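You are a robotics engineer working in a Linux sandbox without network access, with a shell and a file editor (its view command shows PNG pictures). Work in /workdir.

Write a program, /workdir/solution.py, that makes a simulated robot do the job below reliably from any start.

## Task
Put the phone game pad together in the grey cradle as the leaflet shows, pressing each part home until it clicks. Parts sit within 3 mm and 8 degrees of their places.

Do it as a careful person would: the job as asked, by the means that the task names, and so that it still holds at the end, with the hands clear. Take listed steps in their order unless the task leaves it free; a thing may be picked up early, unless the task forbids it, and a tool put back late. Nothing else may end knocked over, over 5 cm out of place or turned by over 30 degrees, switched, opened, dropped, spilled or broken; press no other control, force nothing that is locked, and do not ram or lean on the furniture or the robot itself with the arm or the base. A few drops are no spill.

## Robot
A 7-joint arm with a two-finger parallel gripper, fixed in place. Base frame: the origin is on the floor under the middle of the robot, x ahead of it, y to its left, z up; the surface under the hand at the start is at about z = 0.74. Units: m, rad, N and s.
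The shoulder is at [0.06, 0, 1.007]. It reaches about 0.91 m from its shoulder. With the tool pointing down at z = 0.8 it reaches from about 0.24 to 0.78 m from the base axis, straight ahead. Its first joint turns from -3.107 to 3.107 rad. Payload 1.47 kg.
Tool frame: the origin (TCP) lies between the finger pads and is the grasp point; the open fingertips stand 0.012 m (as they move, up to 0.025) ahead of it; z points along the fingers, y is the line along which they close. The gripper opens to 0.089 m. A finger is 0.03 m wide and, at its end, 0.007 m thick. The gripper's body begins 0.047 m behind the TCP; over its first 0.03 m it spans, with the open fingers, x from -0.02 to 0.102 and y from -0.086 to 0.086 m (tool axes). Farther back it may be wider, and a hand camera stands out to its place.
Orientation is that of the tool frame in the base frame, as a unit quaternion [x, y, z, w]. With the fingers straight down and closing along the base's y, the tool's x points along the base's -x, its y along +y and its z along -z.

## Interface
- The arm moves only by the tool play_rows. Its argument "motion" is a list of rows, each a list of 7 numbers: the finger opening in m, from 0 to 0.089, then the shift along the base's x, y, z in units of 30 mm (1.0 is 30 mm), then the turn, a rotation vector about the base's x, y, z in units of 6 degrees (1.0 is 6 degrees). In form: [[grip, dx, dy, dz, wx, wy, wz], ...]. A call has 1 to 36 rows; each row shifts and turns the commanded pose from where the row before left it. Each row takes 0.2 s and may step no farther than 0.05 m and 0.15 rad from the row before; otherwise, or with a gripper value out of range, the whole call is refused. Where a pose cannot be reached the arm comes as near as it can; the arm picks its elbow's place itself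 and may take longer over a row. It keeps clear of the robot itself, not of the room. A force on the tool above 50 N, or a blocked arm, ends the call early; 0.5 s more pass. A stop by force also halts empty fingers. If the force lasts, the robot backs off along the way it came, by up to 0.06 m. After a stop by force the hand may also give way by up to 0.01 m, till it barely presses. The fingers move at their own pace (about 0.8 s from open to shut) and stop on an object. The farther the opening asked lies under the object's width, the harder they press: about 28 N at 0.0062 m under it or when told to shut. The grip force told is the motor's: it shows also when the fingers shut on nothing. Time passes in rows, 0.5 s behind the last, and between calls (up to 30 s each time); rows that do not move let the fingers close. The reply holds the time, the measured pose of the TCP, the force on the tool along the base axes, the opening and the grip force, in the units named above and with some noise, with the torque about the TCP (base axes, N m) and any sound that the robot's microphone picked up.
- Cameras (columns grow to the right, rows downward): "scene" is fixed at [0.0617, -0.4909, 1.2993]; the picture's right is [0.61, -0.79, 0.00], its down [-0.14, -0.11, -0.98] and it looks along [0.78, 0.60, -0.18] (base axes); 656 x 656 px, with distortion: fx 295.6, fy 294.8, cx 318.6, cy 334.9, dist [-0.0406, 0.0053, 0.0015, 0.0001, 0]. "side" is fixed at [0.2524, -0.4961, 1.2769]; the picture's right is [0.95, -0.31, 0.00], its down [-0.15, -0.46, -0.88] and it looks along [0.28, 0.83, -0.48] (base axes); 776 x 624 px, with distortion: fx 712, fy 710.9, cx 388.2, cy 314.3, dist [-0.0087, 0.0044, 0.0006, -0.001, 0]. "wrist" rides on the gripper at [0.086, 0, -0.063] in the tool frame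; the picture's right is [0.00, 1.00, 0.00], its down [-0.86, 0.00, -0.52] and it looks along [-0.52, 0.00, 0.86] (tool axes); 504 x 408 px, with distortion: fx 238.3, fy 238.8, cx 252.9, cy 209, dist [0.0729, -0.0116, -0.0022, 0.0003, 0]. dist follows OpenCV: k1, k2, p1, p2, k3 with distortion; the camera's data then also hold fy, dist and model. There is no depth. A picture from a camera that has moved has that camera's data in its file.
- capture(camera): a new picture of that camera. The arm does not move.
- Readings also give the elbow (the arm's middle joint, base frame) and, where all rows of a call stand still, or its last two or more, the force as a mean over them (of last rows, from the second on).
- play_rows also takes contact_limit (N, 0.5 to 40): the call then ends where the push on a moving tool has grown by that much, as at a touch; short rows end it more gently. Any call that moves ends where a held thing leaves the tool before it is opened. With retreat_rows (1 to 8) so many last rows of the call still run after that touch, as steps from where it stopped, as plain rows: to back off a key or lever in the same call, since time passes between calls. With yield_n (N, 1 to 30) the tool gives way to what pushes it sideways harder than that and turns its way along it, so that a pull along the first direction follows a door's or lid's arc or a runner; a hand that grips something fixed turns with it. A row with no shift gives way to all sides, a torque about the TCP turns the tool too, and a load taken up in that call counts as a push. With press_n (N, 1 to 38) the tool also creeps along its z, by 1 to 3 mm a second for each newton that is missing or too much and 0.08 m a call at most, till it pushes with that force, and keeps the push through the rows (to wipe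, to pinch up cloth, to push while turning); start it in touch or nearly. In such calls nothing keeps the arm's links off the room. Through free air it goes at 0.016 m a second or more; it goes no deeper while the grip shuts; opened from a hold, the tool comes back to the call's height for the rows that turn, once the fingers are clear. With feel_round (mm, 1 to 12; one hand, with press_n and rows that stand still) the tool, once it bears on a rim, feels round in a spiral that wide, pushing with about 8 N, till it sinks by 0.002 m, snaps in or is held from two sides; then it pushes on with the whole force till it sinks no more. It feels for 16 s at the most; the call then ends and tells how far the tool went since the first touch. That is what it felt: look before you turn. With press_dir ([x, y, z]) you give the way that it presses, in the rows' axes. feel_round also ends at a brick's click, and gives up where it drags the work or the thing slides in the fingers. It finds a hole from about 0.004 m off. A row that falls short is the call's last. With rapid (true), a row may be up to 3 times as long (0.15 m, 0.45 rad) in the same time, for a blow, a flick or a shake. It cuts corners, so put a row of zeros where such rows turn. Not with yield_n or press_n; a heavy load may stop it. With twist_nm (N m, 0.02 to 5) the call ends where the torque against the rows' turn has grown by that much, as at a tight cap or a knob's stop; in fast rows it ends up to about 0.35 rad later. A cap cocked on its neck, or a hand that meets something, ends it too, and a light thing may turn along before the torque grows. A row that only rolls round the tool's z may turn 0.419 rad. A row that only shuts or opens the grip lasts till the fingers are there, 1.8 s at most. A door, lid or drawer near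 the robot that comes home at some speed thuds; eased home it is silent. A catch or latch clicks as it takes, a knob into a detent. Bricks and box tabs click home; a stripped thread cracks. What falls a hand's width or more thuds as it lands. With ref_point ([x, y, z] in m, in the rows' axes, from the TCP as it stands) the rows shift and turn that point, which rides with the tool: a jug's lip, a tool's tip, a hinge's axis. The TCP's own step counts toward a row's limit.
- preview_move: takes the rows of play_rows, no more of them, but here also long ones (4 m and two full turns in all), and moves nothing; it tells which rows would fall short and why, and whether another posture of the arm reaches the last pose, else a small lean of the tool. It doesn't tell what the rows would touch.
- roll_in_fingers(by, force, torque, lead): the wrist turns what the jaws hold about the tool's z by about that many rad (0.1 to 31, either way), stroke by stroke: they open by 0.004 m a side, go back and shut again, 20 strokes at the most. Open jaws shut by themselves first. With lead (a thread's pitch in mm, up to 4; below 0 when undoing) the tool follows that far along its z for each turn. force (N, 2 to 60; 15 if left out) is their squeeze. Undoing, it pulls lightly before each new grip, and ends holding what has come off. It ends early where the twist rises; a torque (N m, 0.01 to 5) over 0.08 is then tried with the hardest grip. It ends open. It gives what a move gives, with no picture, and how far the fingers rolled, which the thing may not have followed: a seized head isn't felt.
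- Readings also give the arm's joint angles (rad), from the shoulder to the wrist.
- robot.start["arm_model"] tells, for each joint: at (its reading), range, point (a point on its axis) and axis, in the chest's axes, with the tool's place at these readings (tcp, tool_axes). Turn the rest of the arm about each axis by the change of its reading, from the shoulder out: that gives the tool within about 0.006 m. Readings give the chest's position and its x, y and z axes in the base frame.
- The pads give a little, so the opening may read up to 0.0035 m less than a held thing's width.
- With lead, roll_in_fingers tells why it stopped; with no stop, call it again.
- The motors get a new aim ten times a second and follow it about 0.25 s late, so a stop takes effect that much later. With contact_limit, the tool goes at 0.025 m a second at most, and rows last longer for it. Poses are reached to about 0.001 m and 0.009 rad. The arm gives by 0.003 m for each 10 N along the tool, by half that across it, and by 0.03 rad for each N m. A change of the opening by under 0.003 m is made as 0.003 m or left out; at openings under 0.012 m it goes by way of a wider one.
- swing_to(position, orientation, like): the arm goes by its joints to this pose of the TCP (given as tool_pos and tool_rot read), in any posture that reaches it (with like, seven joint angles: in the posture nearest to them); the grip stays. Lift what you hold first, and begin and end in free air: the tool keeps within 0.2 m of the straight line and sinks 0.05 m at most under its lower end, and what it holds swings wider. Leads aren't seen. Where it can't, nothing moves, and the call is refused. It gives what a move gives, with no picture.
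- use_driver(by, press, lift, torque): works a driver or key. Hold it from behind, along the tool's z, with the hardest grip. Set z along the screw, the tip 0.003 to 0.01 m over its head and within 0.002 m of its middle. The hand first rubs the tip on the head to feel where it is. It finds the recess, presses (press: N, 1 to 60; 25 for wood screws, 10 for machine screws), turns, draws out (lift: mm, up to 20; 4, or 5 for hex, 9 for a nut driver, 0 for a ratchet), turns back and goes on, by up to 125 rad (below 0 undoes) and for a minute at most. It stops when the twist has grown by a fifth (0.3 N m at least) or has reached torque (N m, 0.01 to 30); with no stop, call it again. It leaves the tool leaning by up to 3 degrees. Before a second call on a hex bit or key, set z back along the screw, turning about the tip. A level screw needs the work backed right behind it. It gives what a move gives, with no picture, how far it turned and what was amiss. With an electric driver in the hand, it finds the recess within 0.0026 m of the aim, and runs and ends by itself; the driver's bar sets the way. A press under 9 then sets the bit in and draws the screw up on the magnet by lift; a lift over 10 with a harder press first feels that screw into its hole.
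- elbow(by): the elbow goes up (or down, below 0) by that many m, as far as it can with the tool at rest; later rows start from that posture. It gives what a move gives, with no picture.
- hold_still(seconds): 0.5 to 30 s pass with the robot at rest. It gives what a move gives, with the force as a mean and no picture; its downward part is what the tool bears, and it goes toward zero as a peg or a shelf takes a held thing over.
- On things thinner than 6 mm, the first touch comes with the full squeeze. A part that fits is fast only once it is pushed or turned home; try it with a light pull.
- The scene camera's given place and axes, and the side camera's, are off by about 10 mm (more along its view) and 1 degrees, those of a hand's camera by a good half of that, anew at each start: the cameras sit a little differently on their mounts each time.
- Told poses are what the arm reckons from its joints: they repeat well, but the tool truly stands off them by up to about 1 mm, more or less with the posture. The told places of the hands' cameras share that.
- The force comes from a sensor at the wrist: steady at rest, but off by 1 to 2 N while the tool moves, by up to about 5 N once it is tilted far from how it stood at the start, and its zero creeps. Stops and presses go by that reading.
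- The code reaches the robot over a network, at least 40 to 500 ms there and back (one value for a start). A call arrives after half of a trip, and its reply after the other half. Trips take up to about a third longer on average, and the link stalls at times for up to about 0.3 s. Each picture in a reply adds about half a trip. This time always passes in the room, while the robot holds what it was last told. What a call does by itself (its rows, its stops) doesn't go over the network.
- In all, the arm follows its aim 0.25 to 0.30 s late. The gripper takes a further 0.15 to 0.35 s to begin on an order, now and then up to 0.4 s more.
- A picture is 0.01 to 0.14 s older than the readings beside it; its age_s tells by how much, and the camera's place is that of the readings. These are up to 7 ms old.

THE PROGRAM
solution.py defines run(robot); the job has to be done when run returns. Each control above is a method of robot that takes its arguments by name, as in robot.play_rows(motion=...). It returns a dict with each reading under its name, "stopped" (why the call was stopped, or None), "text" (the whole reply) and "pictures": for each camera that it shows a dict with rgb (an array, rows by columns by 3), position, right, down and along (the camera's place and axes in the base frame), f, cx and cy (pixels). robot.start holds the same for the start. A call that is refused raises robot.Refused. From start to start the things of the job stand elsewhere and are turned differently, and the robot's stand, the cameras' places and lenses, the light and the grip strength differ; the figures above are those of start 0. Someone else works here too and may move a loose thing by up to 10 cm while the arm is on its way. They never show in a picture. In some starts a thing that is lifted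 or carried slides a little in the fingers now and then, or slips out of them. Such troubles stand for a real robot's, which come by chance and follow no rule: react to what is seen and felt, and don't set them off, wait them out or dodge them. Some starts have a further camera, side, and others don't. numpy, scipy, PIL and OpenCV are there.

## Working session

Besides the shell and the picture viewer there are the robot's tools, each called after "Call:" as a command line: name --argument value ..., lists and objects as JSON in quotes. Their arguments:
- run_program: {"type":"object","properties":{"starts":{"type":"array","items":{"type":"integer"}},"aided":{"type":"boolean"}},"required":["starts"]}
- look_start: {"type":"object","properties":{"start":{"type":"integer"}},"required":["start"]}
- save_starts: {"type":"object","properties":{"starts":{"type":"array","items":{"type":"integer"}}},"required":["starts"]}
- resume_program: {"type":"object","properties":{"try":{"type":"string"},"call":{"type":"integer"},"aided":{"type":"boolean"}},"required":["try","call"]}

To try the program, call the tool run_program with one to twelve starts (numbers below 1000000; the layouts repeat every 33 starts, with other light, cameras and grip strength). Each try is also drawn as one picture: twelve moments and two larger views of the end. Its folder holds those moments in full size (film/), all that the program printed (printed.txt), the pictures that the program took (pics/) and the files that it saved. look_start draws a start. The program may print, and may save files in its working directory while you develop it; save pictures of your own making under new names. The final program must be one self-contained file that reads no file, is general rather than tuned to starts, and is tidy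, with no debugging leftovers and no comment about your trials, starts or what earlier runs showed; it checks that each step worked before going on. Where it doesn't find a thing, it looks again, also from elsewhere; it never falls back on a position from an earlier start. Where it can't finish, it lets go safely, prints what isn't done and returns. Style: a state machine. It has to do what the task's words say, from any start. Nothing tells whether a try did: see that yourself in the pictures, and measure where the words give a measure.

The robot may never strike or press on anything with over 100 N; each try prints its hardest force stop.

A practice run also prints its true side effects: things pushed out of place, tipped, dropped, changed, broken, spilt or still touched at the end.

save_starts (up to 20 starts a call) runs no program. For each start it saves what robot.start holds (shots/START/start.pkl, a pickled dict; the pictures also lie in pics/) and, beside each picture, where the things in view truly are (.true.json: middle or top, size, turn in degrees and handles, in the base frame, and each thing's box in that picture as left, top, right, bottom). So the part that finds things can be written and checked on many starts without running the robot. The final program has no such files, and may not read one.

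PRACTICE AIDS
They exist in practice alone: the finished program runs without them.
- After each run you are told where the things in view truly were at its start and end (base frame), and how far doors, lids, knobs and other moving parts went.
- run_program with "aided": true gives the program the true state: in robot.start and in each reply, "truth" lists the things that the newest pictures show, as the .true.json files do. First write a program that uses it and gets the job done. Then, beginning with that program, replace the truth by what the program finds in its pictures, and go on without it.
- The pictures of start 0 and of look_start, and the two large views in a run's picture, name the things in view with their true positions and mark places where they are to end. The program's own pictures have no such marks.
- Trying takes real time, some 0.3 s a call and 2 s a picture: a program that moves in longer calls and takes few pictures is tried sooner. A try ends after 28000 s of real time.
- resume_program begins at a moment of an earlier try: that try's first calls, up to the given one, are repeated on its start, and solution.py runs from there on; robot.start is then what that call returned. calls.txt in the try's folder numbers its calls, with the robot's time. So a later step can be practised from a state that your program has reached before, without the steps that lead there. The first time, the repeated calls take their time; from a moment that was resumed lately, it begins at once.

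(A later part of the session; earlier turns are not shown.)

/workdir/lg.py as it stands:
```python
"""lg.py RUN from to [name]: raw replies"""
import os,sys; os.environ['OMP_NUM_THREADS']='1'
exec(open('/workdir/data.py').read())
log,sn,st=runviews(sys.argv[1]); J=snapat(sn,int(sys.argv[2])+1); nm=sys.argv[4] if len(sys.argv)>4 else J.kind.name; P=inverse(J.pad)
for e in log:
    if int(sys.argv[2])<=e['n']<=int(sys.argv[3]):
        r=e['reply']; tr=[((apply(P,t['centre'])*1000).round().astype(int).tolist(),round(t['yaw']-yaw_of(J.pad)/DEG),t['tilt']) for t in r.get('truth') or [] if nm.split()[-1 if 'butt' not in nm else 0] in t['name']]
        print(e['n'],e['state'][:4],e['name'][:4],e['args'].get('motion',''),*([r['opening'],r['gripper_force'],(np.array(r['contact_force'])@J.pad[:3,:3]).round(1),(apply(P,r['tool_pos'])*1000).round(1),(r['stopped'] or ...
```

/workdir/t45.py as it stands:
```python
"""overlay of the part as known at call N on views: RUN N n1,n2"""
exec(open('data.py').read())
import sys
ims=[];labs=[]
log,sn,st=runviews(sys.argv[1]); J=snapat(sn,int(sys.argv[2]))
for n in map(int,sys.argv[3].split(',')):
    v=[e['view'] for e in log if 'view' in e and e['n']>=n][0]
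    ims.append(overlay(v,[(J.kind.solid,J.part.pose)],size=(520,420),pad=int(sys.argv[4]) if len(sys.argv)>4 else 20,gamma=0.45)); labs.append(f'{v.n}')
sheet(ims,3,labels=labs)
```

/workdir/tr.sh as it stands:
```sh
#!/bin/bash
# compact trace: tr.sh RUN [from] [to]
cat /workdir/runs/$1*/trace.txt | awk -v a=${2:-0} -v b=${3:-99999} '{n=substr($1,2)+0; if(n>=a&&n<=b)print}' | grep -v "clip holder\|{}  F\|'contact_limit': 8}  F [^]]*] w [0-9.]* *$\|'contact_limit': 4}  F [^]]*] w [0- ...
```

Call:
run_program --starts '[232,234,236,237,241,242,243,244,246,248]' --aided true

```text
start 232: the program ran to its end; ended at 1101 s after 550 calls; force stops 0; side effects: none; picture: runs/025_start232/film.png
truly, at the start (base frame, m): pad shell middle [0.222, -0.655, 0.754], turned 18.0 degrees; pouch cell middle [0.002, -0.54, 0.756], turned -176.0 degrees; rumble motor middle [-0.065, -0.336, 0.745], turned 18.0 degrees; rumble motor middle [0.259, -0.561, 0.745], turned 6.0 degrees; pad circuit board middle [0.455, -0.65, 0.754], turned -177.0 degrees; stick module middle [0.186, -0.561, 0.748], turned -94.0 degrees; stick module middle [0.4, -0.487, 0.751], turned 28.0 degrees; pad cover middle [0.001, -0.642, 0.753], turned -10.0 degrees; steering key middle [0.423, -0.339, 0.746], turned 52.0 degrees; red button middle [0.232, -0.375, 0.745], turned 121.0 degrees; orange button middle [0.485, -0.36, 0.746], turned -122.0 degrees; teal button middle [0.342, -0.571, 0.746], turned 29.0 degrees; purple button middle [0.351, -0.431, 0.746], turned -74.0 degrees; white button middle [0.181, -0.434, 0.746], turned -174.0 degrees; thumb cap middle [0.411, -0.398, 0.749], turned -10.0 degrees; thumb cap middle [0.316, -0.377, 0.749], turned -95.0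 degrees
truly, at the end (base frame, m): pad shell middle [0.27, -0.5, 0.762], turned -180.0 degrees; pouch cell middle [0.27, -0.5, 0.758], turned 180.0 degrees; rumble motor middle [0.217, -0.5, 0.76], turned 180.0 degrees; rumble motor middle [0.323, -0.5, 0.76], turned 180.0 degrees; pad circuit board middle [0.27, -0.5, 0.769], turned -179.0 degrees; stick module middle [0.291, -0.49, 0.777], turned 180.0 degrees; stick module middle [0.249, -0.491, 0.777], turned -90.0 degrees; pad cover middle [0.27, -0.5, 0.773], turned -180.0 degrees; steering key middle [0.324, -0.501, 0.784], turned 0.0 degrees; red button middle [0.27, -0.507, 0.783], turned 61.0 degrees; orange button middle [0.224, -0.514, 0.783], turned 133.0 degrees; teal button middle [0.204, -0.514, 0.783], turned -76.0 degrees; purple button middle [0.208, -0.492, 0.783], turned -149.0 degrees; white button middle [0.228, -0.492, 0.783], turned -174.0 degrees; thumb cap middle [0.249, -0.491, 0.788], turned -100.0 degrees; thumb cap middle [0.291, -0.49, 0.788], turned -154.0 degrees
The game pad is put together.
calls 550 t 1101 cpu 163 MB 378

start 234: the program ran to its end; ended at 1232 s after 605 calls; force stops 0; side effects: none; picture: runs/025_start234/film.png
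truly, at the start (base frame, m): pad shell middle [0.671, 0.005, 0.754], turned -102.0 degrees; pouch cell middle [0.59, -0.248, 0.756], turned -86.0 degrees; rumble motor middle [0.46, -0.074, 0.745], turned 79.0 degrees; rumble motor middle [0.439, 0.014, 0.745], turned -33.0 degrees; pad circuit board middle [0.693, 0.207, 0.754], turned -86.0 degrees; stick module middle [0.542, -0.188, 0.752], turned -106.0 degrees; stick module middle [0.385, -0.179, 0.748], turned 109.0 degrees; pad cover middle [0.686, -0.216, 0.753], turned -81.0 degrees; steering key middle [0.416, 0.114, 0.746], turned -124.0 degrees; red button middle [0.633, -0.343, 0.745], turned -173.0 degrees; orange button middle [0.376, 0.215, 0.746], turned -180.0 degrees; teal button middle [0.396, 0.279, 0.746], turned -59.0 degrees; purple button middle [0.609, 0.237, 0.75], turned 177.0 degrees; white button middle [0.49, -0.012, 0.746], turned 48.0 degrees; thumb cap middle [0.483, 0.32, 0.752], turned -177.0 degrees; thumb cap middle [0.587, 0.129, 0.749], turned -179.0 degrees
truly, at the end (base frame, m): pad shell middle [0.55, 0.02, 0.762], turned -90.0 degrees; pouch cell middle [0.55, 0.02, 0.758], turned -90.0 degrees; rumble motor middle [0.55, -0.033, 0.76], turned 90.0 degrees; rumble motor middle [0.55, 0.073, 0.76], turned -90.0 degrees; pad circuit board middle [0.55, 0.02, 0.769], turned -90.0 degrees; stick module middle [0.541, -0.001, 0.777], turned -90.0 degrees; stick module middle [0.541, 0.041, 0.777], turned 91.0 degrees; pad cover middle [0.55, 0.02, 0.773], turned -90.0 degrees; steering key middle [0.552, 0.074, 0.784], turned 180.0 degrees; red button middle [0.557, 0.02, 0.783], turned -23.0 degrees; orange button middle [0.564, -0.026, 0.783], turned 150.0 degrees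; teal button middle [0.564, -0.046, 0.783], turned -29.0 degrees; purple button middle [0.542, -0.042, 0.783], turned 128.0 degrees; white button middle [0.542, -0.022, 0.783], turned -42.0 degrees; thumb cap middle [0.541, -0.001, 0.788], turned -179.0 degrees; thumb cap middle [0.541, 0.041, 0.788], turned 0.0 degrees
inspect (board): it does not lie in its seat
pick (phone clip): it has moved
locate (phone clip): it is not where it was expected
The game pad is put together.
calls 605 t 1232 cpu 190 MB 450

start 236: the program ran to its end; ended at 744 s after 328 calls; force stops 0; side effects: none; picture: runs/025_start236/film.png
truly, at the start (base frame, m): pad shell middle [0.703, 0.072, 0.754], turned -90.0 degrees; pouch cell middle [0.59, -0.248, 0.756], turned -86.0 degrees; rumble motor middle [0.586, -0.339, 0.745], turned 42.0 degrees; rumble motor middle [0.396, -0.291, 0.745], turned -47.0 degrees; pad circuit board middle [0.697, 0.247, 0.754], turned -85.0 degrees; stick module middle [0.36, -0.016, 0.748], turned 0.0 degrees; stick module middle [0.564, 0.141, 0.751], turned 147.0 degrees; pad cover middle [0.709, -0.115, 0.753], turned -86.0 degrees; steering key middle [0.456, 0.137, 0.746], turned 38.0 degrees; red button middle [0.468, 0.014, 0.745], turned 122.0 degrees; orange button middle [0.388, 0.058, 0.746], turned 97.0 degrees; teal button middle [0.434, 0.078, 0.746], turned -90.0 degrees; purple button middle [0.473, -0.026, 0.746], turned 32.0 degrees; white button middle [0.397, 0.301, 0.746], turned -38.0 degrees; thumb cap middle [0.616, 0.115, 0.749], turned 64.0 degrees; thumb cap middle [0.595, 0.389, 0.749], turned 150.0 degrees
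truly, at the end (base frame, m): pad shell middle [0.55, 0.02, 0.762], turned -90.0 degrees; pouch cell middle [0.55, 0.02, 0.758], turned 90.0 degrees; rumble motor middle [0.55, 0.073, 0.76], turned 90.0 degrees; rumble motor middle [0.55, -0.033, 0.76], turned 90.0 degrees; pad circuit board middle [0.621, 0.027, 0.742], turned -91.0 degrees; stick module middle [0.36, -0.016, 0.748], turned 0.0 degrees; stick module middle [0.564, 0.141, 0.751], turned 147.0 degrees; pad cover middle [0.709, -0.115, 0.753], turned -86.0 degrees; steering key middle [0.456, 0.137, 0.746], turned 38.0 degrees; red button middle [0.468, 0.014, 0.745], turned 122.0 degrees; orange button middle [0.388, 0.058, 0.746], turned 97.0 degrees; teal button middle [0.434, 0.078, 0.746], turned -90.0 degrees; purple button middle [0.473, -0.026, 0.746], turned 32.0 degrees; white button middle [0.397, 0.301, 0.746], turned -38.0 degrees; thumb cap middle [0.616, 0.115, 0.749], turned 64.0 degrees; thumb cap middle [0.595, 0.389, 0.749], turned 150.0 degrees
carry (motor): stopped in row 6: the held thing left the tool; the commanded pose is now the measured one
carry (board): stopped in row 9: the held thing left the tool; the commanded pose is now the measured one
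pick (board): the fingers did not close on it
pick (board): the fingers did not close on it
locate (board): it is not where it was expected
draw_near (board): it is out of reach
draw_near (board): it is out of reach
draw_near (board): it is out of reach
draw_near (board): it is out of reach
draw_near (board): it is out of reach
Not done: board, stick module, stick module, cover, red button, steering key, orange button, teal button, white button, purple button, thumb cap, thumb cap, phone clip
calls 328 t 744 cpu 180 MB 422

start 237: the program ran to its end; ended at 1049 s after 517 calls; force stops 0; side effects: none; picture: runs/025_start237/film.png
truly, at the start (base frame, m): pad shell middle [0.743, 0.267, 0.754], turned 58.0 degrees; pouch cell middle [0.64, 0.002, 0.756], turned -86.0 degrees; rumble motor middle [0.487, 0.062, 0.745], turned 153.0 degrees; rumble motor middle [0.399, -0.045, 0.745], turned 173.0 degrees; pad circuit board middle [0.758, 0.429, 0.754], turned -87.0 degrees; stick module middle [0.466, 0.381, 0.748], turned 28.0 degrees; stick module middle [0.555, -0.098, 0.748], turned -38.0 degrees; pad cover middle [0.758, -0.005, 0.753], turned -89.0 degrees; steering key middle [0.57, 0.661, 0.746], turned -31.0 degrees; red button middle [0.55, 0.074, 0.749], turned -15.0 degrees; orange button middle [0.396, 0.574, 0.746], turned -131.0 degrees; teal button middle [0.507, 0.21, 0.746], turned -127.0 degrees; purple button middle [0.542, 0.225, 0.746], turned -145.0 degrees; white button middle [0.442, 0.437, 0.746], turned 68.0 degrees; thumb cap middle [0.409, 0.475, 0.749], turned -3.0 degrees; thumb cap middle [0.524, 0.174, 0.749], turned -119.0 degrees
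truly, at the end (base frame, m): pad shell middle [0.6, 0.27, 0.762], turned -90.0 degrees; pouch cell middle [0.6, 0.27, 0.758], turned 90.0 degrees; rumble motor middle [0.6, 0.323, 0.76], turned 91.0 degrees; rumble motor middle [0.6, 0.217, 0.76], turned -91.0 degrees; pad circuit board middle [0.6, 0.27, 0.769], turned -90.0 degrees; stick module middle [0.591, 0.249, 0.777], turned -89.0 degrees; stick module middle [0.591, 0.291, 0.777], turned 90.0 degrees; pad cover middle [0.6, 0.27, 0.773], turned -90.0 degrees; steering key middle [0.602, 0.324, 0.784], turned 0.0 degrees; red button middle [0.607, 0.27, 0.783], turned -125.0 degrees; orange button middle [0.614, 0.224, 0.783], turned 109.0 degrees; teal button middle [0.614, 0.204, 0.783], turned 114.0 degrees; purple button middle [0.592, 0.208, 0.783], turned -55.0 degrees; white button middle [0.592, 0.228, 0.783], turned -66.0 degrees; thumb cap middle [0.591, 0.291, 0.788], turned -138.0 degrees; thumb cap middle [0.591, 0.249, 0.788], turned 122.0 degrees
The game pad is put together.
calls 517 t 1049 cpu 148 MB 382

start 241: the program ran to its end; ended at 1031 s after 501 calls; force stops 0; side effects: none; picture: runs/025_start241/film.png
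truly, at the start (base frame, m): pad shell middle [0.676, 0.163, 0.754], turned 29.0 degrees; pouch cell middle [0.59, -0.148, 0.756], turned -86.0 degrees; rumble motor middle [0.362, -0.045, 0.745], turned -86.0 degrees; rumble motor middle [0.56, -0.228, 0.745], turned 112.0 degrees; pad circuit board middle [0.7, 0.305, 0.754], turned -87.0 degrees; stick module middle [0.422, -0.28, 0.748], turned 110.0 degrees; stick module middle [0.42, -0.115, 0.748], turned 21.0 degrees; pad cover middle [0.419, 0.126, 0.749], turned 87.0 degrees; steering key middle [0.483, 0.315, 0.746], turned 103.0 degrees; red button middle [0.544, -0.052, 0.749], turned -179.0 degrees; orange button middle [0.455, 0.261, 0.746], turned 165.0 degrees; teal button middle [0.489, 0.155, 0.746], turned -146.0 degrees; purple button middle [0.476, 0.216, 0.746], turned -170.0 degrees; white button middle [0.409, 0.486, 0.746], turned 112.0 degrees; thumb cap middle [0.661, 0.45, 0.749], turned -98.0 degrees; thumb cap middle [0.408, 0.421, 0.749], turned -88.0 degrees
truly, at the end (base frame, m): pad shell middle [0.55, 0.12, 0.762], turned -90.0 degrees; pouch cell middle [0.55, 0.12, 0.758], turned 90.0 degrees; rumble motor middle [0.55, 0.173, 0.76], turned -90.0 degrees; rumble motor middle [0.55, 0.067, 0.76], turned -90.0 degrees; pad circuit board middle [0.55, 0.12, 0.769], turned -90.0 degrees; stick module middle [0.541, 0.141, 0.777], turned -90.0 degrees; stick module middle [0.541, 0.099, 0.777], turned 0.0 degrees; pad cover middle [0.55, 0.12, 0.773], turned -90.0 degrees; steering key middle [0.551, 0.174, 0.784], turned -90.0 degrees; red button middle [0.557, 0.12, 0.783], turned -14.0 degrees; orange button middle [0.564, 0.074, 0.783], turned -56.0 degrees; teal button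 middle [0.564, 0.054, 0.783], turned -55.0 degrees; purple button middle [0.542, 0.058, 0.783], turned -35.0 degrees; white button middle [0.542, 0.078, 0.783], turned -7.0 degrees; thumb cap middle [0.541, 0.099, 0.788], turned 142.0 degrees; thumb cap middle [0.541, 0.141, 0.788], turned 106.0 degrees
The game pad is put together.
calls 501 t 1031 cpu 127 MB 372

start 242: the program ran to its end; ended at 1110 s after 562 calls; force stops 0; side effects: none; picture: runs/025_start242/film.png
truly, at the start (base frame, m): pad shell middle [0.707, 0.237, 0.754], turned -92.0 degrees; pouch cell middle [0.59, -0.048, 0.756], turned -86.0 degrees; rumble motor middle [0.559, 0.087, 0.749], turned -65.0 degrees; rumble motor middle [0.508, -0.008, 0.749], turned 8.0 degrees; pad circuit board middle [0.707, 0.412, 0.754], turned -87.0 degrees; stick module middle [0.672, -0.107, 0.748], turned -169.0 degrees; stick module middle [0.392, 0.166, 0.748], turned -35.0 degrees; pad cover middle [0.707, 0.049, 0.753], turned -88.0 degrees; steering key middle [0.337, 0.434, 0.746], turned -46.0 degrees; red button middle [0.557, -0.126, 0.745], turned 126.0 degrees; orange button middle [0.467, 0.329, 0.746], turned -84.0 degrees; teal button middle [0.404, 0.424, 0.746], turned 81.0 degrees; purple button middle [0.591, 0.488, 0.75], turned -46.0 degrees; white button middle [0.548, 0.358, 0.75], turned 173.0 degrees; thumb cap middle [0.557, 0.448, 0.753], turned 168.0 degrees; thumb cap middle [0.364, 0.354, 0.749], turned -87.0 degrees
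truly, at the end (base frame, m): pad shell middle [0.55, 0.22, 0.762], turned -90.0 degrees; pouch cell middle [0.55, 0.22, 0.758], turned -90.0 degrees; rumble motor middle [0.55, 0.167, 0.76], turned 91.0 degrees; rumble motor middle [0.549, 0.273, 0.76], turned -90.0 degrees; pad circuit board middle [0.55, 0.22, 0.769], turned -91.0 degrees; stick module middle [0.541, 0.241, 0.777], turned 180.0 degrees; stick module middle [0.54, 0.199, 0.777], turned -90.0 degrees; pad cover middle [0.55, 0.22, 0.773], turned -90.0 degrees; steering key middle [0.552, 0.274, 0.784], turned -180.0 degrees; red button middle [0.557, 0.22, 0.783], turned 65.0 degrees; orange button middle [0.564, 0.174, 0.783], turned 171.0 degrees; teal button middle [0.564, 0.154, 0.783], turned -38.0 degrees; purple button middle [0.542, 0.158, 0.783], turned 179.0 degrees; white button middle [0.542, 0.178, 0.783], turned 68.0 degrees; thumb cap middle [0.541, 0.241, 0.788], turned 49.0 degrees; thumb cap middle [0.54, 0.199, 0.788], turned 153.0 degrees
pick (cover): it has moved
The game pad is put together.
calls 562 t 1110 cpu 147 MB 374

start 243: the program ran to its end; ended at 1514 s after 732 calls; force stops 0; side effects: none; picture: runs/025_start243/film.png
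truly, at the start (base frame, m): pad shell middle [0.678, 0.206, 0.754], turned 162.0 degrees; pouch cell middle [0.59, -0.098, 0.756], turned -86.0 degrees; rumble motor middle [0.454, -0.127, 0.745], turned 44.0 degrees; rumble motor middle [0.486, 0.108, 0.745], turned -67.0 degrees; pad circuit board middle [0.701, 0.397, 0.754], turned -86.0 degrees; stick module middle [0.41, 0.066, 0.748], turned 154.0 degrees; stick module middle [0.44, -0.032, 0.748], turned -118.0 degrees; pad cover middle [0.704, 0.034, 0.753], turned -87.0 degrees; steering key middle [0.573, 0.548, 0.746], turned -11.0 degrees; red button middle [0.607, 0.111, 0.745], turned 175.0 degrees; orange button middle [0.359, 0.3, 0.746], turned 122.0 degrees; teal button middle [0.426, 0.32, 0.746], turned -169.0 degrees; white button middle [0.627, 0.391, 0.75], turned -15.0 degrees; thumb cap middle [0.487, 0.229, 0.749], turned 12.0 degrees; thumb cap middle [0.39, 0.465, 0.749], turned -89.0 degrees; phone clip middle [0.695, -0.141, 0.749], turned -105.0 degrees
truly, at the end (base frame, m): pad shell middle [0.55, 0.171, 0.762], turned -90.0 degrees; pouch cell middle [0.55, 0.171, 0.758], turned 90.0 degrees; rumble motor middle [0.55, 0.117, 0.759], turned 90.0 degrees; rumble motor middle [0.55, 0.224, 0.76], turned -89.0 degrees; pad circuit board middle [0.55, 0.171, 0.769], turned -89.0 degrees; stick module middle [0.541, 0.149, 0.777], turned 89.0 degrees; stick module middle [0.541, 0.191, 0.777], turned -89.0 degrees; pad cover middle [0.55, 0.171, 0.773], turned -90.0 degrees; steering key middle [0.552, 0.225, 0.784], turned -180.0 degrees; red button middle [0.557, 0.171, 0.783], turned 85.0 degrees; orange button middle [0.564, 0.125, 0.783], turned -28.0 degrees; teal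 button middle [0.564, 0.105, 0.783], turned 41.0 degrees; purple button middle [0.542, 0.109, 0.783], turned 150.0 degrees; white button middle [0.542, 0.129, 0.783], turned -166.0 degrees; thumb cap middle [0.541, 0.149, 0.788], turned 101.0 degrees; thumb cap middle [0.541, 0.191, 0.788], turned 107.0 degrees
locate (thumb cap): it is not where it was expected
locate (thumb cap): it is not where it was expected
inspect (phone clip): it does not lie in its seat
pick (phone clip): the fingers did not close on it
pick (phone clip): the fingers did not close on it
draw_near (phone clip): there is no way to take it
draw_near (phone clip): there is no way to take it
locate (phone clip): it is not where it was expected
locate (phone clip): it is not where it was expected
The game pad is put together.
calls 732 t 1514 cpu 290 MB 492

start 244: the program ran to its end; ended at 1063 s after 564 calls; force stops 0; side effects: none; picture: runs/025_start244/film.png
truly, at the start (base frame, m): pad shell middle [0.763, 0.164, 0.754], turned -93.0 degrees; pouch cell middle [0.632, -0.103, 0.756], turned -96.0 degrees; rumble motor middle [0.668, 0.235, 0.745], turned 25.0 degrees; rumble motor middle [0.47, -0.081, 0.745], turned -170.0 degrees; pad circuit board middle [0.765, 0.339, 0.754], turned -88.0 degrees; stick module middle [0.447, 0.282, 0.748], turned -169.0 degrees; stick module middle [0.545, -0.089, 0.752], turned 179.0 degrees; pad cover middle [0.76, -0.024, 0.753], turned -89.0 degrees; steering key middle [0.468, 0.4, 0.746], turned 157.0 degrees; red button middle [0.549, -0.019, 0.749], turned -94.0 degrees; orange button middle [0.386, 0.383, 0.746], turned -164.0 degrees; teal button middle [0.655, 0.428, 0.75], turned 143.0 degrees; purple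 button middle [0.393, 0.413, 0.746], turned 129.0 degrees; white button middle [0.507, 0.22, 0.746], turned -108.0 degrees; thumb cap middle [0.655, 0.526, 0.749], turned -130.0 degrees; thumb cap middle [0.491, 0.15, 0.749], turned -60.0 degrees
truly, at the end (base frame, m): pad shell middle [0.6, 0.171, 0.762], turned -90.0 degrees; pouch cell middle [0.6, 0.171, 0.758], turned 90.0 degrees; rumble motor middle [0.6, 0.224, 0.76], turned 90.0 degrees; rumble motor middle [0.6, 0.118, 0.76], turned -90.0 degrees; pad circuit board middle [0.6, 0.171, 0.769], turned -90.0 degrees; stick module middle [0.591, 0.192, 0.777], turned 179.0 degrees; stick module middle [0.591, 0.15, 0.777], turned -91.0 degrees; pad cover middle [0.6, 0.171, 0.773], turned -90.0 degrees; steering key middle [0.602, 0.225, 0.784], turned 90.0 degrees; red button middle [0.607, 0.171, 0.783], turned -79.0 degrees; orange button middle [0.614, 0.125, 0.783], turned 166.0 degrees; teal button middle [0.613, 0.105, 0.783], turned 22.0 degrees; purple button middle [0.591, 0.109, 0.783], turned 99.0 degrees; white button middle [0.592, 0.129, 0.783], turned -123.0 degrees; thumb cap middle [0.591, 0.15, 0.788], turned 95.0 degrees; thumb cap middle [0.591, 0.192, 0.788], turned -60.0 degrees
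seat (board): it slipped out of the fingers
stand_up (phone clip): it did not go in
The game pad is put together.
calls 564 t 1063 cpu 177 MB 400

start 246: the program ran to its end; ended at 1021 s after 498 calls; force stops 0; side effects: none; picture: runs/025_start246/film.png
truly, at the start (base frame, m): pad shell middle [0.709, 0.233, 0.754], turned -92.0 degrees; pouch cell middle [0.594, -0.081, 0.756], turned -91.0 degrees; rumble motor middle [0.455, 0.224, 0.745], turned -154.0 degrees; rumble motor middle [0.569, -0.158, 0.745], turned 54.0 degrees; pad circuit board middle [0.71, 0.408, 0.754], turned -87.0 degrees; stick module middle [0.575, 0.303, 0.752], turned 11.0 degrees; stick module middle [0.528, -0.183, 0.749], turned 104.0 degrees; pad cover middle [0.707, 0.045, 0.753], turned -88.0 degrees; steering key middle [0.326, 0.439, 0.746], turned 18.0 degrees; red button middle [0.481, 0.109, 0.745], turned -37.0 degrees; orange button middle [0.633, 0.495, 0.746], turned 24.0 degrees; teal button middle [0.464, 0.274, 0.746], turned 54.0 degrees; purple button middle [0.577, 0.341, 0.75], turned 30.0 degrees; white button middle [0.581, 0.393, 0.75], turned -152.0 degrees; thumb cap middle [0.62, 0.203, 0.749], turned 101.0 degrees; thumb cap middle [0.457, 0.317, 0.749], turned -103.0 degrees
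truly, at the end (base frame, m): pad shell middle [0.55, 0.17, 0.762], turned -90.0 degrees; pouch cell middle [0.55, 0.17, 0.758], turned 90.0 degrees; rumble motor middle [0.55, 0.117, 0.76], turned -90.0 degrees; rumble motor middle [0.55, 0.223, 0.76], turned -90.0 degrees; pad circuit board middle [0.55, 0.17, 0.769], turned -90.0 degrees; stick module middle [0.541, 0.191, 0.777], turned -91.0 degrees; stick module middle [0.541, 0.149, 0.777], turned 180.0 degrees; pad cover middle [0.55, 0.17, 0.773], turned -90.0 degrees; steering key middle [0.552, 0.224, 0.784], turned 90.0 degrees; red button middle [0.557, 0.17, 0.783], turned 54.0 degrees; orange button middle [0.564, 0.124, 0.783], turned -111.0 degrees; teal button middle [0.564, 0.104, 0.783], turned -66.0 degrees; purple button middle [0.542, 0.108, 0.783], turned 59.0 degrees; white button middle [0.542, 0.128, 0.783], turned 58.0 degrees; thumb cap middle [0.541, 0.149, 0.788], turned 11.0 degrees; thumb cap middle [0.541, 0.191, 0.788], turned -58.0 degrees
The game pad is put together.
calls 498 t 1021 cpu 123 MB 370

start 248: the program ran to its end; ended at 1120 s after 544 calls; force stops 0; side effects: none; picture: runs/025_start248/film.png
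truly, at the start (base frame, m): pad shell middle [0.69, 0.073, 0.754], turned 81.0 degrees; pouch cell middle [0.578, -0.04, 0.756], turned -87.0 degrees; rumble motor middle [0.386, -0.112, 0.745], turned -17.0 degrees; rumble motor middle [0.385, 0.172, 0.745], turned -12.0 degrees; pad circuit board middle [0.716, 0.355, 0.754], turned -87.0 degrees; stick module middle [0.433, 0.078, 0.748], turned -153.0 degrees; stick module middle [0.576, -0.132, 0.749], turned -23.0 degrees; pad cover middle [0.733, -0.111, 0.753], turned -21.0 degrees; steering key middle [0.374, 0.395, 0.746], turned 159.0 degrees; red button middle [0.442, 0.239, 0.745], turned 162.0 degrees; orange button middle [0.43, 0.294, 0.746], turned -2.0 degrees; teal button middle [0.57, 0.5, 0.75], turned 18.0 degrees; purple button middle [0.532, 0.412, 0.75], turned 24.0 degrees; white button middle [0.402, 0.234, 0.746], turned 111.0 degrees; thumb cap middle [0.456, 0.371, 0.752], turned -128.0 degrees; thumb cap middle [0.391, 0.494, 0.749], turned -58.0 degrees
truly, at the end (base frame, m): pad shell middle [0.55, 0.22, 0.762], turned -90.0 degrees; pouch cell middle [0.55, 0.22, 0.758], turned -90.0 degrees; rumble motor middle [0.55, 0.167, 0.76], turned 90.0 degrees; rumble motor middle [0.549, 0.273, 0.76], turned -90.0 degrees; pad circuit board middle [0.55, 0.22, 0.769], turned -90.0 degrees; stick module middle [0.541, 0.241, 0.777], turned 179.0 degrees; stick module middle [0.541, 0.199, 0.777], turned 0.0 degrees; pad cover middle [0.55, 0.22, 0.773], turned -90.0 degrees; steering key middle [0.552, 0.274, 0.784], turned 1.0 degrees; red button middle [0.557, 0.22, 0.783], turned 163.0 degrees; orange button middle [0.563, 0.174, 0.783], turned 102.0 degrees; teal button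 middle [0.563, 0.154, 0.783], turned 96.0 degrees; purple button middle [0.541, 0.158, 0.783], turned -169.0 degrees; white button middle [0.541, 0.178, 0.783], turned -69.0 degrees; thumb cap middle [0.541, 0.199, 0.788], turned 51.0 degrees; thumb cap middle [0.541, 0.241, 0.788], turned -87.0 degrees
pick (orange button): it has moved
locate (orange button): it is not where it was expected
The game pad is put together.
calls 544 t 1120 cpu 168 MB 424
```

```bash
cd /workdir; for d in runs/025_*; do echo $d snaps $(grep -c " snap" $d/trace.txt) pops $(grep -c " pop" $d/trace.txt); done; W=520 ./tr.sh 025_start236 | grep "board" | grep -v "RECOVER\|ADVANCE\|SURVEY" | head -16
```

```text
runs/025_start232 snaps 16 pops 0
runs/025_start234 snaps 17 pops 1
runs/025_start236 snaps 4 pops 1
runs/025_start237 snaps 16 pops 0
runs/025_start241 snaps 16 pops 0
runs/025_start242 snaps 16 pops 0
runs/025_start243 snaps 17 pops 1
runs/025_start244 snaps 16 pops 0
runs/025_start246 snaps 16 pops 0
runs/025_start248 snaps 17 pops 1
[232] LOCATE 4 board | refine [-227.3 148.3 12. ] y4.8 t0.0 1.61 | at [-227.3 148.3 12. ] y4.8 t0.0 plan home w42/50 l0>0 [-1.6 0. -4.8] cpu5
[237] PICK 4 board | fit board [0.55 -0.22 0. ] [0. 0. 0.] 0.89
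[243] CARRY 4 board | !! Setback('stopped in row 9: the held thing left the tool; the commanded pose is now the measured one')
[244] LOCATE 4 board | examine [-7.4 8.5 28.2] y-4.1 t4.2 0.5 | refine [-6.8 11.7 32.8] y-0.8 t0.0 1.52 | examine [-6.9 11.7 31.6] y-0.8 t0.0 0.84 | examine [-11.2 5.4 27. ] y-0.2 t1.2 0.42 | refine [-6.9 23.4 24.8] y-0.9 t0.0 0.82 | examine [-6.9 23.8 26. ] y-0.7 t12.4 0.52 | at [-6.9 23.8 26. ] y-0.7 t12.4 plan home w42/60 l-25>-25 [9.1 0. 1.8] cpu13
[252] PICK 4 board | fit board [0.11 -0.04 0. ] [0. 0. 0.2] 0.27 | !! Setback('the fingers did not close on it')
[261] LOCATE 4 board | examine [-3.1 24.4 30.9] y-0.5 t19.0 0.33 | refine [-27.1 32.6 20.8] y94.1 t0.0 0.43 | examine [-27.1 32.9 20.9] y93.5 t0.9 0.33 | examine [-25.6 25.7 14.2] y93.7 t1.2 0.32 | refine [-38.1 25.4 24. ] y-92.4 t0.0 0.39 | examine [-38.7 21.8 24.6] y-93.2 t4.0 0.35 | at [-25.6 25.7 14.2] y93.7 t1.2 plan home w42/50 l0>0 [43.2 -0. -4.7] cpu15
[269] PICK 4 board | fit board [0.8 -0.3 0. ] [0. 0. 1.2] 0.29 | !! Setback('the fingers did not close on it')
[277] LOCATE 4 board | examine [-20.5 21.7 8.2] y93.5 t2.1 0.39 | refine [-25.2 31.4 32.9] y-68.4 t0.0 0.37 | examine [-25.1 31.4 32.7] y-68.2 t0.5 0.28 | !! Setback('it is not where it was expected')
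[305] LOCATE 4 board | refine [-5.8 70.6 0. ] y-1.5 t0.0 1.46
[310] DRAW_NEAR 4 board | !! Setback('it is out of reach')
[310] LOCATE 4 board | refine [-6.4 70.9 0. ] y-1.5 t0.0 1.41
[314] DRAW_NEAR 4 board | !! Setback('it is out of reach')
[314] LOCATE 4 board | refine [-6.3 70.7 -0. ] y-1.5 t0.0 1.49
[318] DRAW_NEAR 4 board | !! Setback('it is out of reach')
[318] LOCATE 4 board | refine [-6.2 70.7 -0. ] y-1.5 t0.0 1.49
[323] DRAW_NEAR 4 board | !! Setback('it is out of reach')
```

```bash
cd /workdir && W=620 ./tr.sh 025_start243 | grep "phone clip" | grep -v "RECOVER\|ADVANCE\|SURVEY"
```

```text
[563] LOCATE 16 phone clip | refine [323.5 186.6 16.4] y-15.4 t90.0 1.16 | at [323.5 186.6 16.4] y-15.4 t90.0 plan home w30/38 l-57>33 [0. 4.3 31.8] cpu6
[568] PICK 16 phone clip | fit phone clip [-0.81 -0.09 0. ] [0. -0. -0.1] 0.56
[577] CARRY 16 phone clip | fit phone clip [-0.35 -0.71 0. ] [-0. 0. 0.4] 0.59 | fit phone clip [0.03 1.73 1.01] [2.2 -0. 0. ] 0.82 | fit cradle [0.06 0.2 -0. ] [-0. 0. 0.] 0.68 | fit cover [0.04 -0.07 0. ] [0. -0. -0.2] 0.86
[580] SEAT 16 phone clip | c2 [0.4 -0.8 3. ] F [-0.9 -0.4 0.1] LIM  | p5 [0.4 -0.5 2.8] F [-0.7 -1.4 6.2] | c2 [0.1 0.8 3. ] F [-1. -0.4 0.4] LIM  | p5 [0.1 1.2 2.9] F [-0.7 -1.3 5.1] | c2 [-0.2 -1.3 2.9] F [-1. -0.5 0.7] LIM  | p5 [-0.2 -1.1 2.8] F [-0.6 -1.5 5.5] | c2 [0.1 2.6 2.9] F [-1.1 -0.7 0.6] LIM  | p5 [0.1 2.9 2.7] F [-0.7 -1.3 5.5] | p10 [-0. 3.1 2.7] F [-1.2 -1.1 10.4] | p16 [-0. 3.2 2.6] F [0.1 -1.6 17. ] | p24 [-0.1 3.7 2.4] F [-0.3 -0.6 24.2] | p2 [0.4 0.8 3.5] F [-1.2 -1.6 3.6] 
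[598] INSPECT 16 phone clip | examine [-0.2 17.3 46. ] y1.2 t3.1 0.29 | refine [-29.2 20.2 55.9] y86.4 t90.0 0.37 | examine [-20.2 14.6 49.2] y89.9 t90.8 0.45 | examine [-12. 14.5 42.7] y89.8 t89.9 0.48 | refine [68.4 24.7 55.9] y-89.5 t90.0 0.45 | examine [64.3 24.9 59. ] y-89.5 t90.9 0.46 | !! Setback('it does not lie in its seat')
[608] LOCATE 16 phone clip | examine [-12.2 14.4 44.3] y89.6 t90.6 0.44 | refine [71.4 13.9 44.4] y89.8 t90.0 0.24 | examine [75.7 15.1 33.7] y89.5 t86.9 0.43 | at [-12.2 14.4 44.3] y89.6 t90.6 plan BENCH [-300. -284. 14.4] y-180.0 t90.0 w30/38 l0>1 [0. -1.8 98.1] cpu9
[613] PICK 16 phone clip | fit phone clip [-1.11 0.04 -0. ] [-0. 0. 0.3] 0.5 | !! Setback('the fingers did not close on it')
[621] LOCATE 16 phone clip | examine [-12.8 14.5 43.3] y89.6 t90.1 0.47 | refine [69.3 24.6 55.9] y-89.6 t90.0 0.45 | examine [68.9 25. 56.8] y-89.3 t91.0 0.5 | at [-12.8 14.5 43.3] y89.6 t90.1 plan BENCH [-300. -196. 14.4] y0.0 t90.0 w30/38 l0>-0 [0. -1.1 97.9] cpu9
[626] PICK 16 phone clip | fit phone clip [-0.68 -0.39 0. ] [0. -0. -0.1] 0.42 | !! Setback('the fingers did not close on it')
[635] LOCATE 16 phone clip | examine [-18.2 14.1 42.5] y89.6 t90.0 0.49 | refine [74.1 11.7 55.9] y-90.6 t90.0 0.38 | examine [75.1 11.8 55.8] y-90.4 t89.6 0.45
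[639] DRAW_NEAR 16 phone clip | !! Setback('there is no way to take it')
[639] LOCATE 16 phone clip | examine [-12.3 15.7 37.9] y89.3 t90.6 0.55 | refine [53.9 15.4 55.9] y-90.3 t90.0 0.43 | examine [53.9 14.9 53.8] y-90.5 t89.5 0.43
[644] DRAW_NEAR 16 phone clip | !! Setback('there is no way to take it')
[644] LOCATE 16 phone clip | examine [-11.9 13.9 43.2] y89.8 t89.7 0.44 | refine [-19. 13.9 55.9] y89.7 t90.0 0.34 | examine [-23.4 13.6 63.5] y89.7 t90.1 0.41 | !! Setback('it is not where it was expected')
[676] LOCATE 16 phone clip | refine [-118.8 -133.2 14.4] y117.1 t90.0 0.8 | !! Setback('it is not where it was expected')
[706] LOCATE 16 phone clip | refine [-118.8 -133.5 14.4] y117.4 t90.0 1.49 | at [-118.8 -133.5 14.4] y117.4 t90.0 plan home w30/38 l-57>33 [0. 4.3 31.8] cpu8
[711] PICK 16 phone clip | fit phone clip [0.43 0.04 -0. ] [-0. 0. 0.1] 0.72
[719] CARRY 16 phone clip | fit phone clip [-0.01 -0.88 0. ] [0. -0. -0.2] 0.54 | fit phone clip [0.16 0.24 -0.38] [-0.5 0. 0.1] 0.67 | fit cradle [-0.06 0.36 -0. ] [-0. 0. 0.] 0.65 | fit cover [-0.69 -0.15 0. ] [0. -0. -0.2] 0.82
[723] SEAT 16 phone clip | c2 [-0.6 -0.7 3.1] F [-1.1 -1.2 -0.6] LIM  | p5 [-0.7 0.4 1.3] F [-0.4 -2.7 4.9] | p10 [-0.6 0.1 1.2] F [-0.1 -2.2 9.3] | p16 [-0.6 1.9 -0.7] F [-0.2 -1.7 14.6] snap | p2 [-0.3 0.4 -0.2] F [-0.2 -1.1 2.9] 
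[731] FINISH 17 phone clip
```

```bash
cd /workdir; python lg.py 025_start243 566 608 "phone clip" | cut -c1-170 | sed -n '1,3p;8,19p;30,36p'
```

```text
566 loca play 8 0.089 0.1 [-0.8  0.  -0.3] [283.3 143.8  86.7]   [([311, 145, 9], -15, 90)]
567 loca play 8 0.089 0.2 [-0.9 -0.1 -0.5] [308.1 137.7  78.3]   [([311, 145, 9], -15, 90)]
568 loca capt  [([311, 145, 9], -15, 90)]
573 pick capt  [([311, 145, 9], -15, 90)]
574 pick play 1 0.0381 0.0 [-1.   0.   0.1] [310.1 135.8  63.6]   [([311, 145, 9], -15, 90)]
575 pick play 1 0.0381 0.1 [-1.  0. -0.] [308.8 136.   46.2]   [([311, 145, 9], -15, 90)]
576 pick play 5 0.0381 0.2 [-0.8 -0.2  0. ] [308.8 135.7  33.5]   [([311, 145, 9], -15, 90)]
577 pick play 1 0.0301 27.9 [-1.  -0.2  1.6] [308.7 135.8  34.8]   [([311, 145, 9], -15, 90)]
578 carr play 8 0.0301 28.4 [-0.7  0.  -0.4] [166.2  91.2  92. ]   [([163, 82, 67], -12, 49)]
579 carr play 8 0.0301 28.3 [-0.7 -0.2 -0.6] [  0.3  38.4 112.2]   [([0, 13, 103], 0, 0)]
580 carr capt  []
581 seat play 1 0.0301 28.2 [-0.9 -0.5 -0.8] [  0.8  43.4 112.9]   []
582 seat play 13 0.0301 28.1 [-0.9 -0.4  0.1] [ 0.9 43.4 95.8] stopped in row 12: the force on the tool changed b  []
583 seat play 5 0.0301 27.9 [-0.7 -1.4  6.2] [ 0.9 43.7 95.6]   []
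584 seat play 1 0.0301 28.3 [-1.2 -0.4 -0.3] [  0.8  45.3 109.4]   []
595 seat play 5 0.0301 28.0 [-0.3 -0.6 24.2] [ 0.4 47.9 95.2]   []
596 seat play 7 0.0301 27.8 [-1.2 -1.6  3.6] [ 0.9 45.  96.3]   []
597 seat play 1 0.0326 0.0 [-1.2 -0.2 -0.4] [ 1.  44.9 96.2]   []
598 seat play 2 0.0326 0.1 [-1.4 -0.2 -1. ] [  1.2  45.5 164.6]   []
599 insp play 7 0.0883 0.0 [-1.  -0.3 -0.1] [  0.4 -29.9 168.9]   []
600 insp capt  []
601 insp play 8 0.0883 0.1 [-1.1 -0.5 -0.3] [ -3.3  -7.6 161. ]   []
```

```bash
cd /workdir && python lg.py 025_start236 241 278 "board" | cut -c1-170; python t45.py 025_start236 252 245,247,250,252,254 30
```

```text
241 pick play 1 0.05 0.0 [-0.1 -0.3  0.4] [-228.4  147.8   42.9]   [([-227, 147, 14], 5, 0)]
242 pick play 5 0.05 0.0 [ 0.2 -0.4  0. ] [-228.2  147.7   30.3]   [([-227, 147, 14], 5, 0)]
243 pick play 1 0.042 27.8 [-0.2 -0.7  0. ] [-228.2  147.8   30.5]   [([-227, 147, 15], 5, 1)]
244 carr play 9 0.0308 0.1 [-0.3 -0.2  0.3] [-1.2 -1.2 67.2] stopped in row 9: the held thing left the tool; th  [([-7, 12, 34], -1, 3)]
245 loca play 4 0.0888 0.0 [-0.2 -0.1 -0.1] [-44.9  -0.5 122.2]   [([-7, 12, 34], -1, 5)]
246 loca capt  [([-7, 12, 34], -1, 5)]
247 loca play 13 0.0888 0.0 [-0.7 -0.4 -0.3] [  4.2  15.5 104.6]   [([-7, 12, 34], -1, 6)]
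248 loca capt  [([-7, 12, 34], -1, 4)]
249 loca play 5 0.0888 0.1 [-0.3 -0.3 -0.1] [-18.4 -31.2 127.5]   [([-7, 22, 30], -1, 21)]
250 loca capt  [([-7, 25, 29], -1, 21)]
251 loca play 13 0.0888 0.2 [-0.1 -0.4 -0.1] [-20.7  20.2 109.9]   [([-7, 71, 2], -1, 0)]
252 loca capt  [([-7, 71, 2], -1, 0)]
253 pick play 13 0.0848 0.0 [-0.4 -0.3 -0.3] [-14.6  21.8  95.3]   [([-7, 71, 2], -1, 0)]
254 pick play 13 0.0848 0.1 [-0.2 -0.3  0.5] [-9.  24.6 80. ]   [([-7, 71, 2], -1, 0)]
255 pick capt  [([-7, 71, 2], -1, 0)]
256 pick play 1 0.0596 0.0 [-0.2 -0.3  0.5] [-9.1 24.6 80. ]   [([-7, 71, 2], -1, 0)]
257 pick play 1 0.0596 0.1 [ 0.2 -0.3  0.2] [-8.3 24.6 61.4]   [([-7, 71, 2], -1, 0)]
258 pick play 5 0.0596 0.0 [ 0.2 -0.3  0.5] [-8.1 24.6 49.7]   [([-7, 71, 2], -1, 0)]
259 pick play 1 0.0044 25.3 [0.7 2.2 1.8] [-7.9 25.3 50.3]   [([-7, 71, 2], -1, 0)]
260 pick play 1 0.05 0.1 [-0.1 -0.1  0.1] [-8.  24.  49.5]   [([-7, 71, 2], -1, 0)]
261 pick play 1 0.05 0.0 [-0.3 -0.3  0.1] [-8.3 24.1 85.3]   [([-7, 71, 2], -1, 0)]
262 loca play 6 0.0888 0.0 [-0.2  0.   0. ] [-49.1  36.1 121.9]   [([-7, 71, 2], -1, 0)]
263 loca capt  [([-7, 71, 2], -1, 0)]
264 loca play 13 0.0888 0.2 [-0.2 -0.3 -0.3] [  0.8  38.5 103.9]   [([-7, 71, 2], -1, 0)]
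265 loca capt  [([-7, 71, 2], -1, 0)]
266 loca play 5 0.0888 0.0 [-0.5 -0.1  0.1] [-49.1  -4.2 117.2]   [([-7, 71, 2], -1, 0)]
267 loca capt  [([-7, 71, 2], -1, 0)]
268 loca play 13 0.0888 0.0 [-0.4 -0.3  0.1] [-38.   44.1  99.2]   [([-7, 71, 2], -1, 0)]
269 loca capt  [([-7, 71, 2], -1, 0)]
270 pick play 9 0.0748 0.1 [-0.6 -0.4 -0.1] [-28.3  69.   63.5]   [([-7, 71, 2], -1, 0)]
271 pick capt  [([-7, 71, 2], -1, 0)]
272 pick play 1 0.05 0.0 [-0.  -0.4 -0.1] [-28.3  68.9  63.7]   [([-7, 71, 2], -1, 0)]
273 pick play 1 0.05 0.2 [ 0.1 -0.4  0.3] [-28.4  68.7  45.8]   [([-7, 71, 2], -1, 0)]
274 pick play 5 0.05 0.0 [-0.1 -0.2  0.1] [-28.5  68.5  33.5]   [([-7, 71, 2], -1, 0)]
275 pick play 1 0.0 22.9 [-0.1 -0.4  0. ] [-28.5  68.6  33.7]   [([-7, 71, 2], -1, 0)]
276 pick play 1 0.0504 0.1 [-0.1 -0.3 -0.1] [-28.5  68.6  33.7]   [([-7, 71, 2], -1, 0)]
277 pick play 1 0.0504 0.0 [-0.7 -0.2  0. ] [-29.2  67.2  68.3]   [([-7, 71, 2], -1, 0)]
278 loca play 5 0.0888 0.0 [-0.4 -0.3 -0.4] [-25.2 -18.1 109.6]   [([-7, 71, 2], -1, 0)]
```

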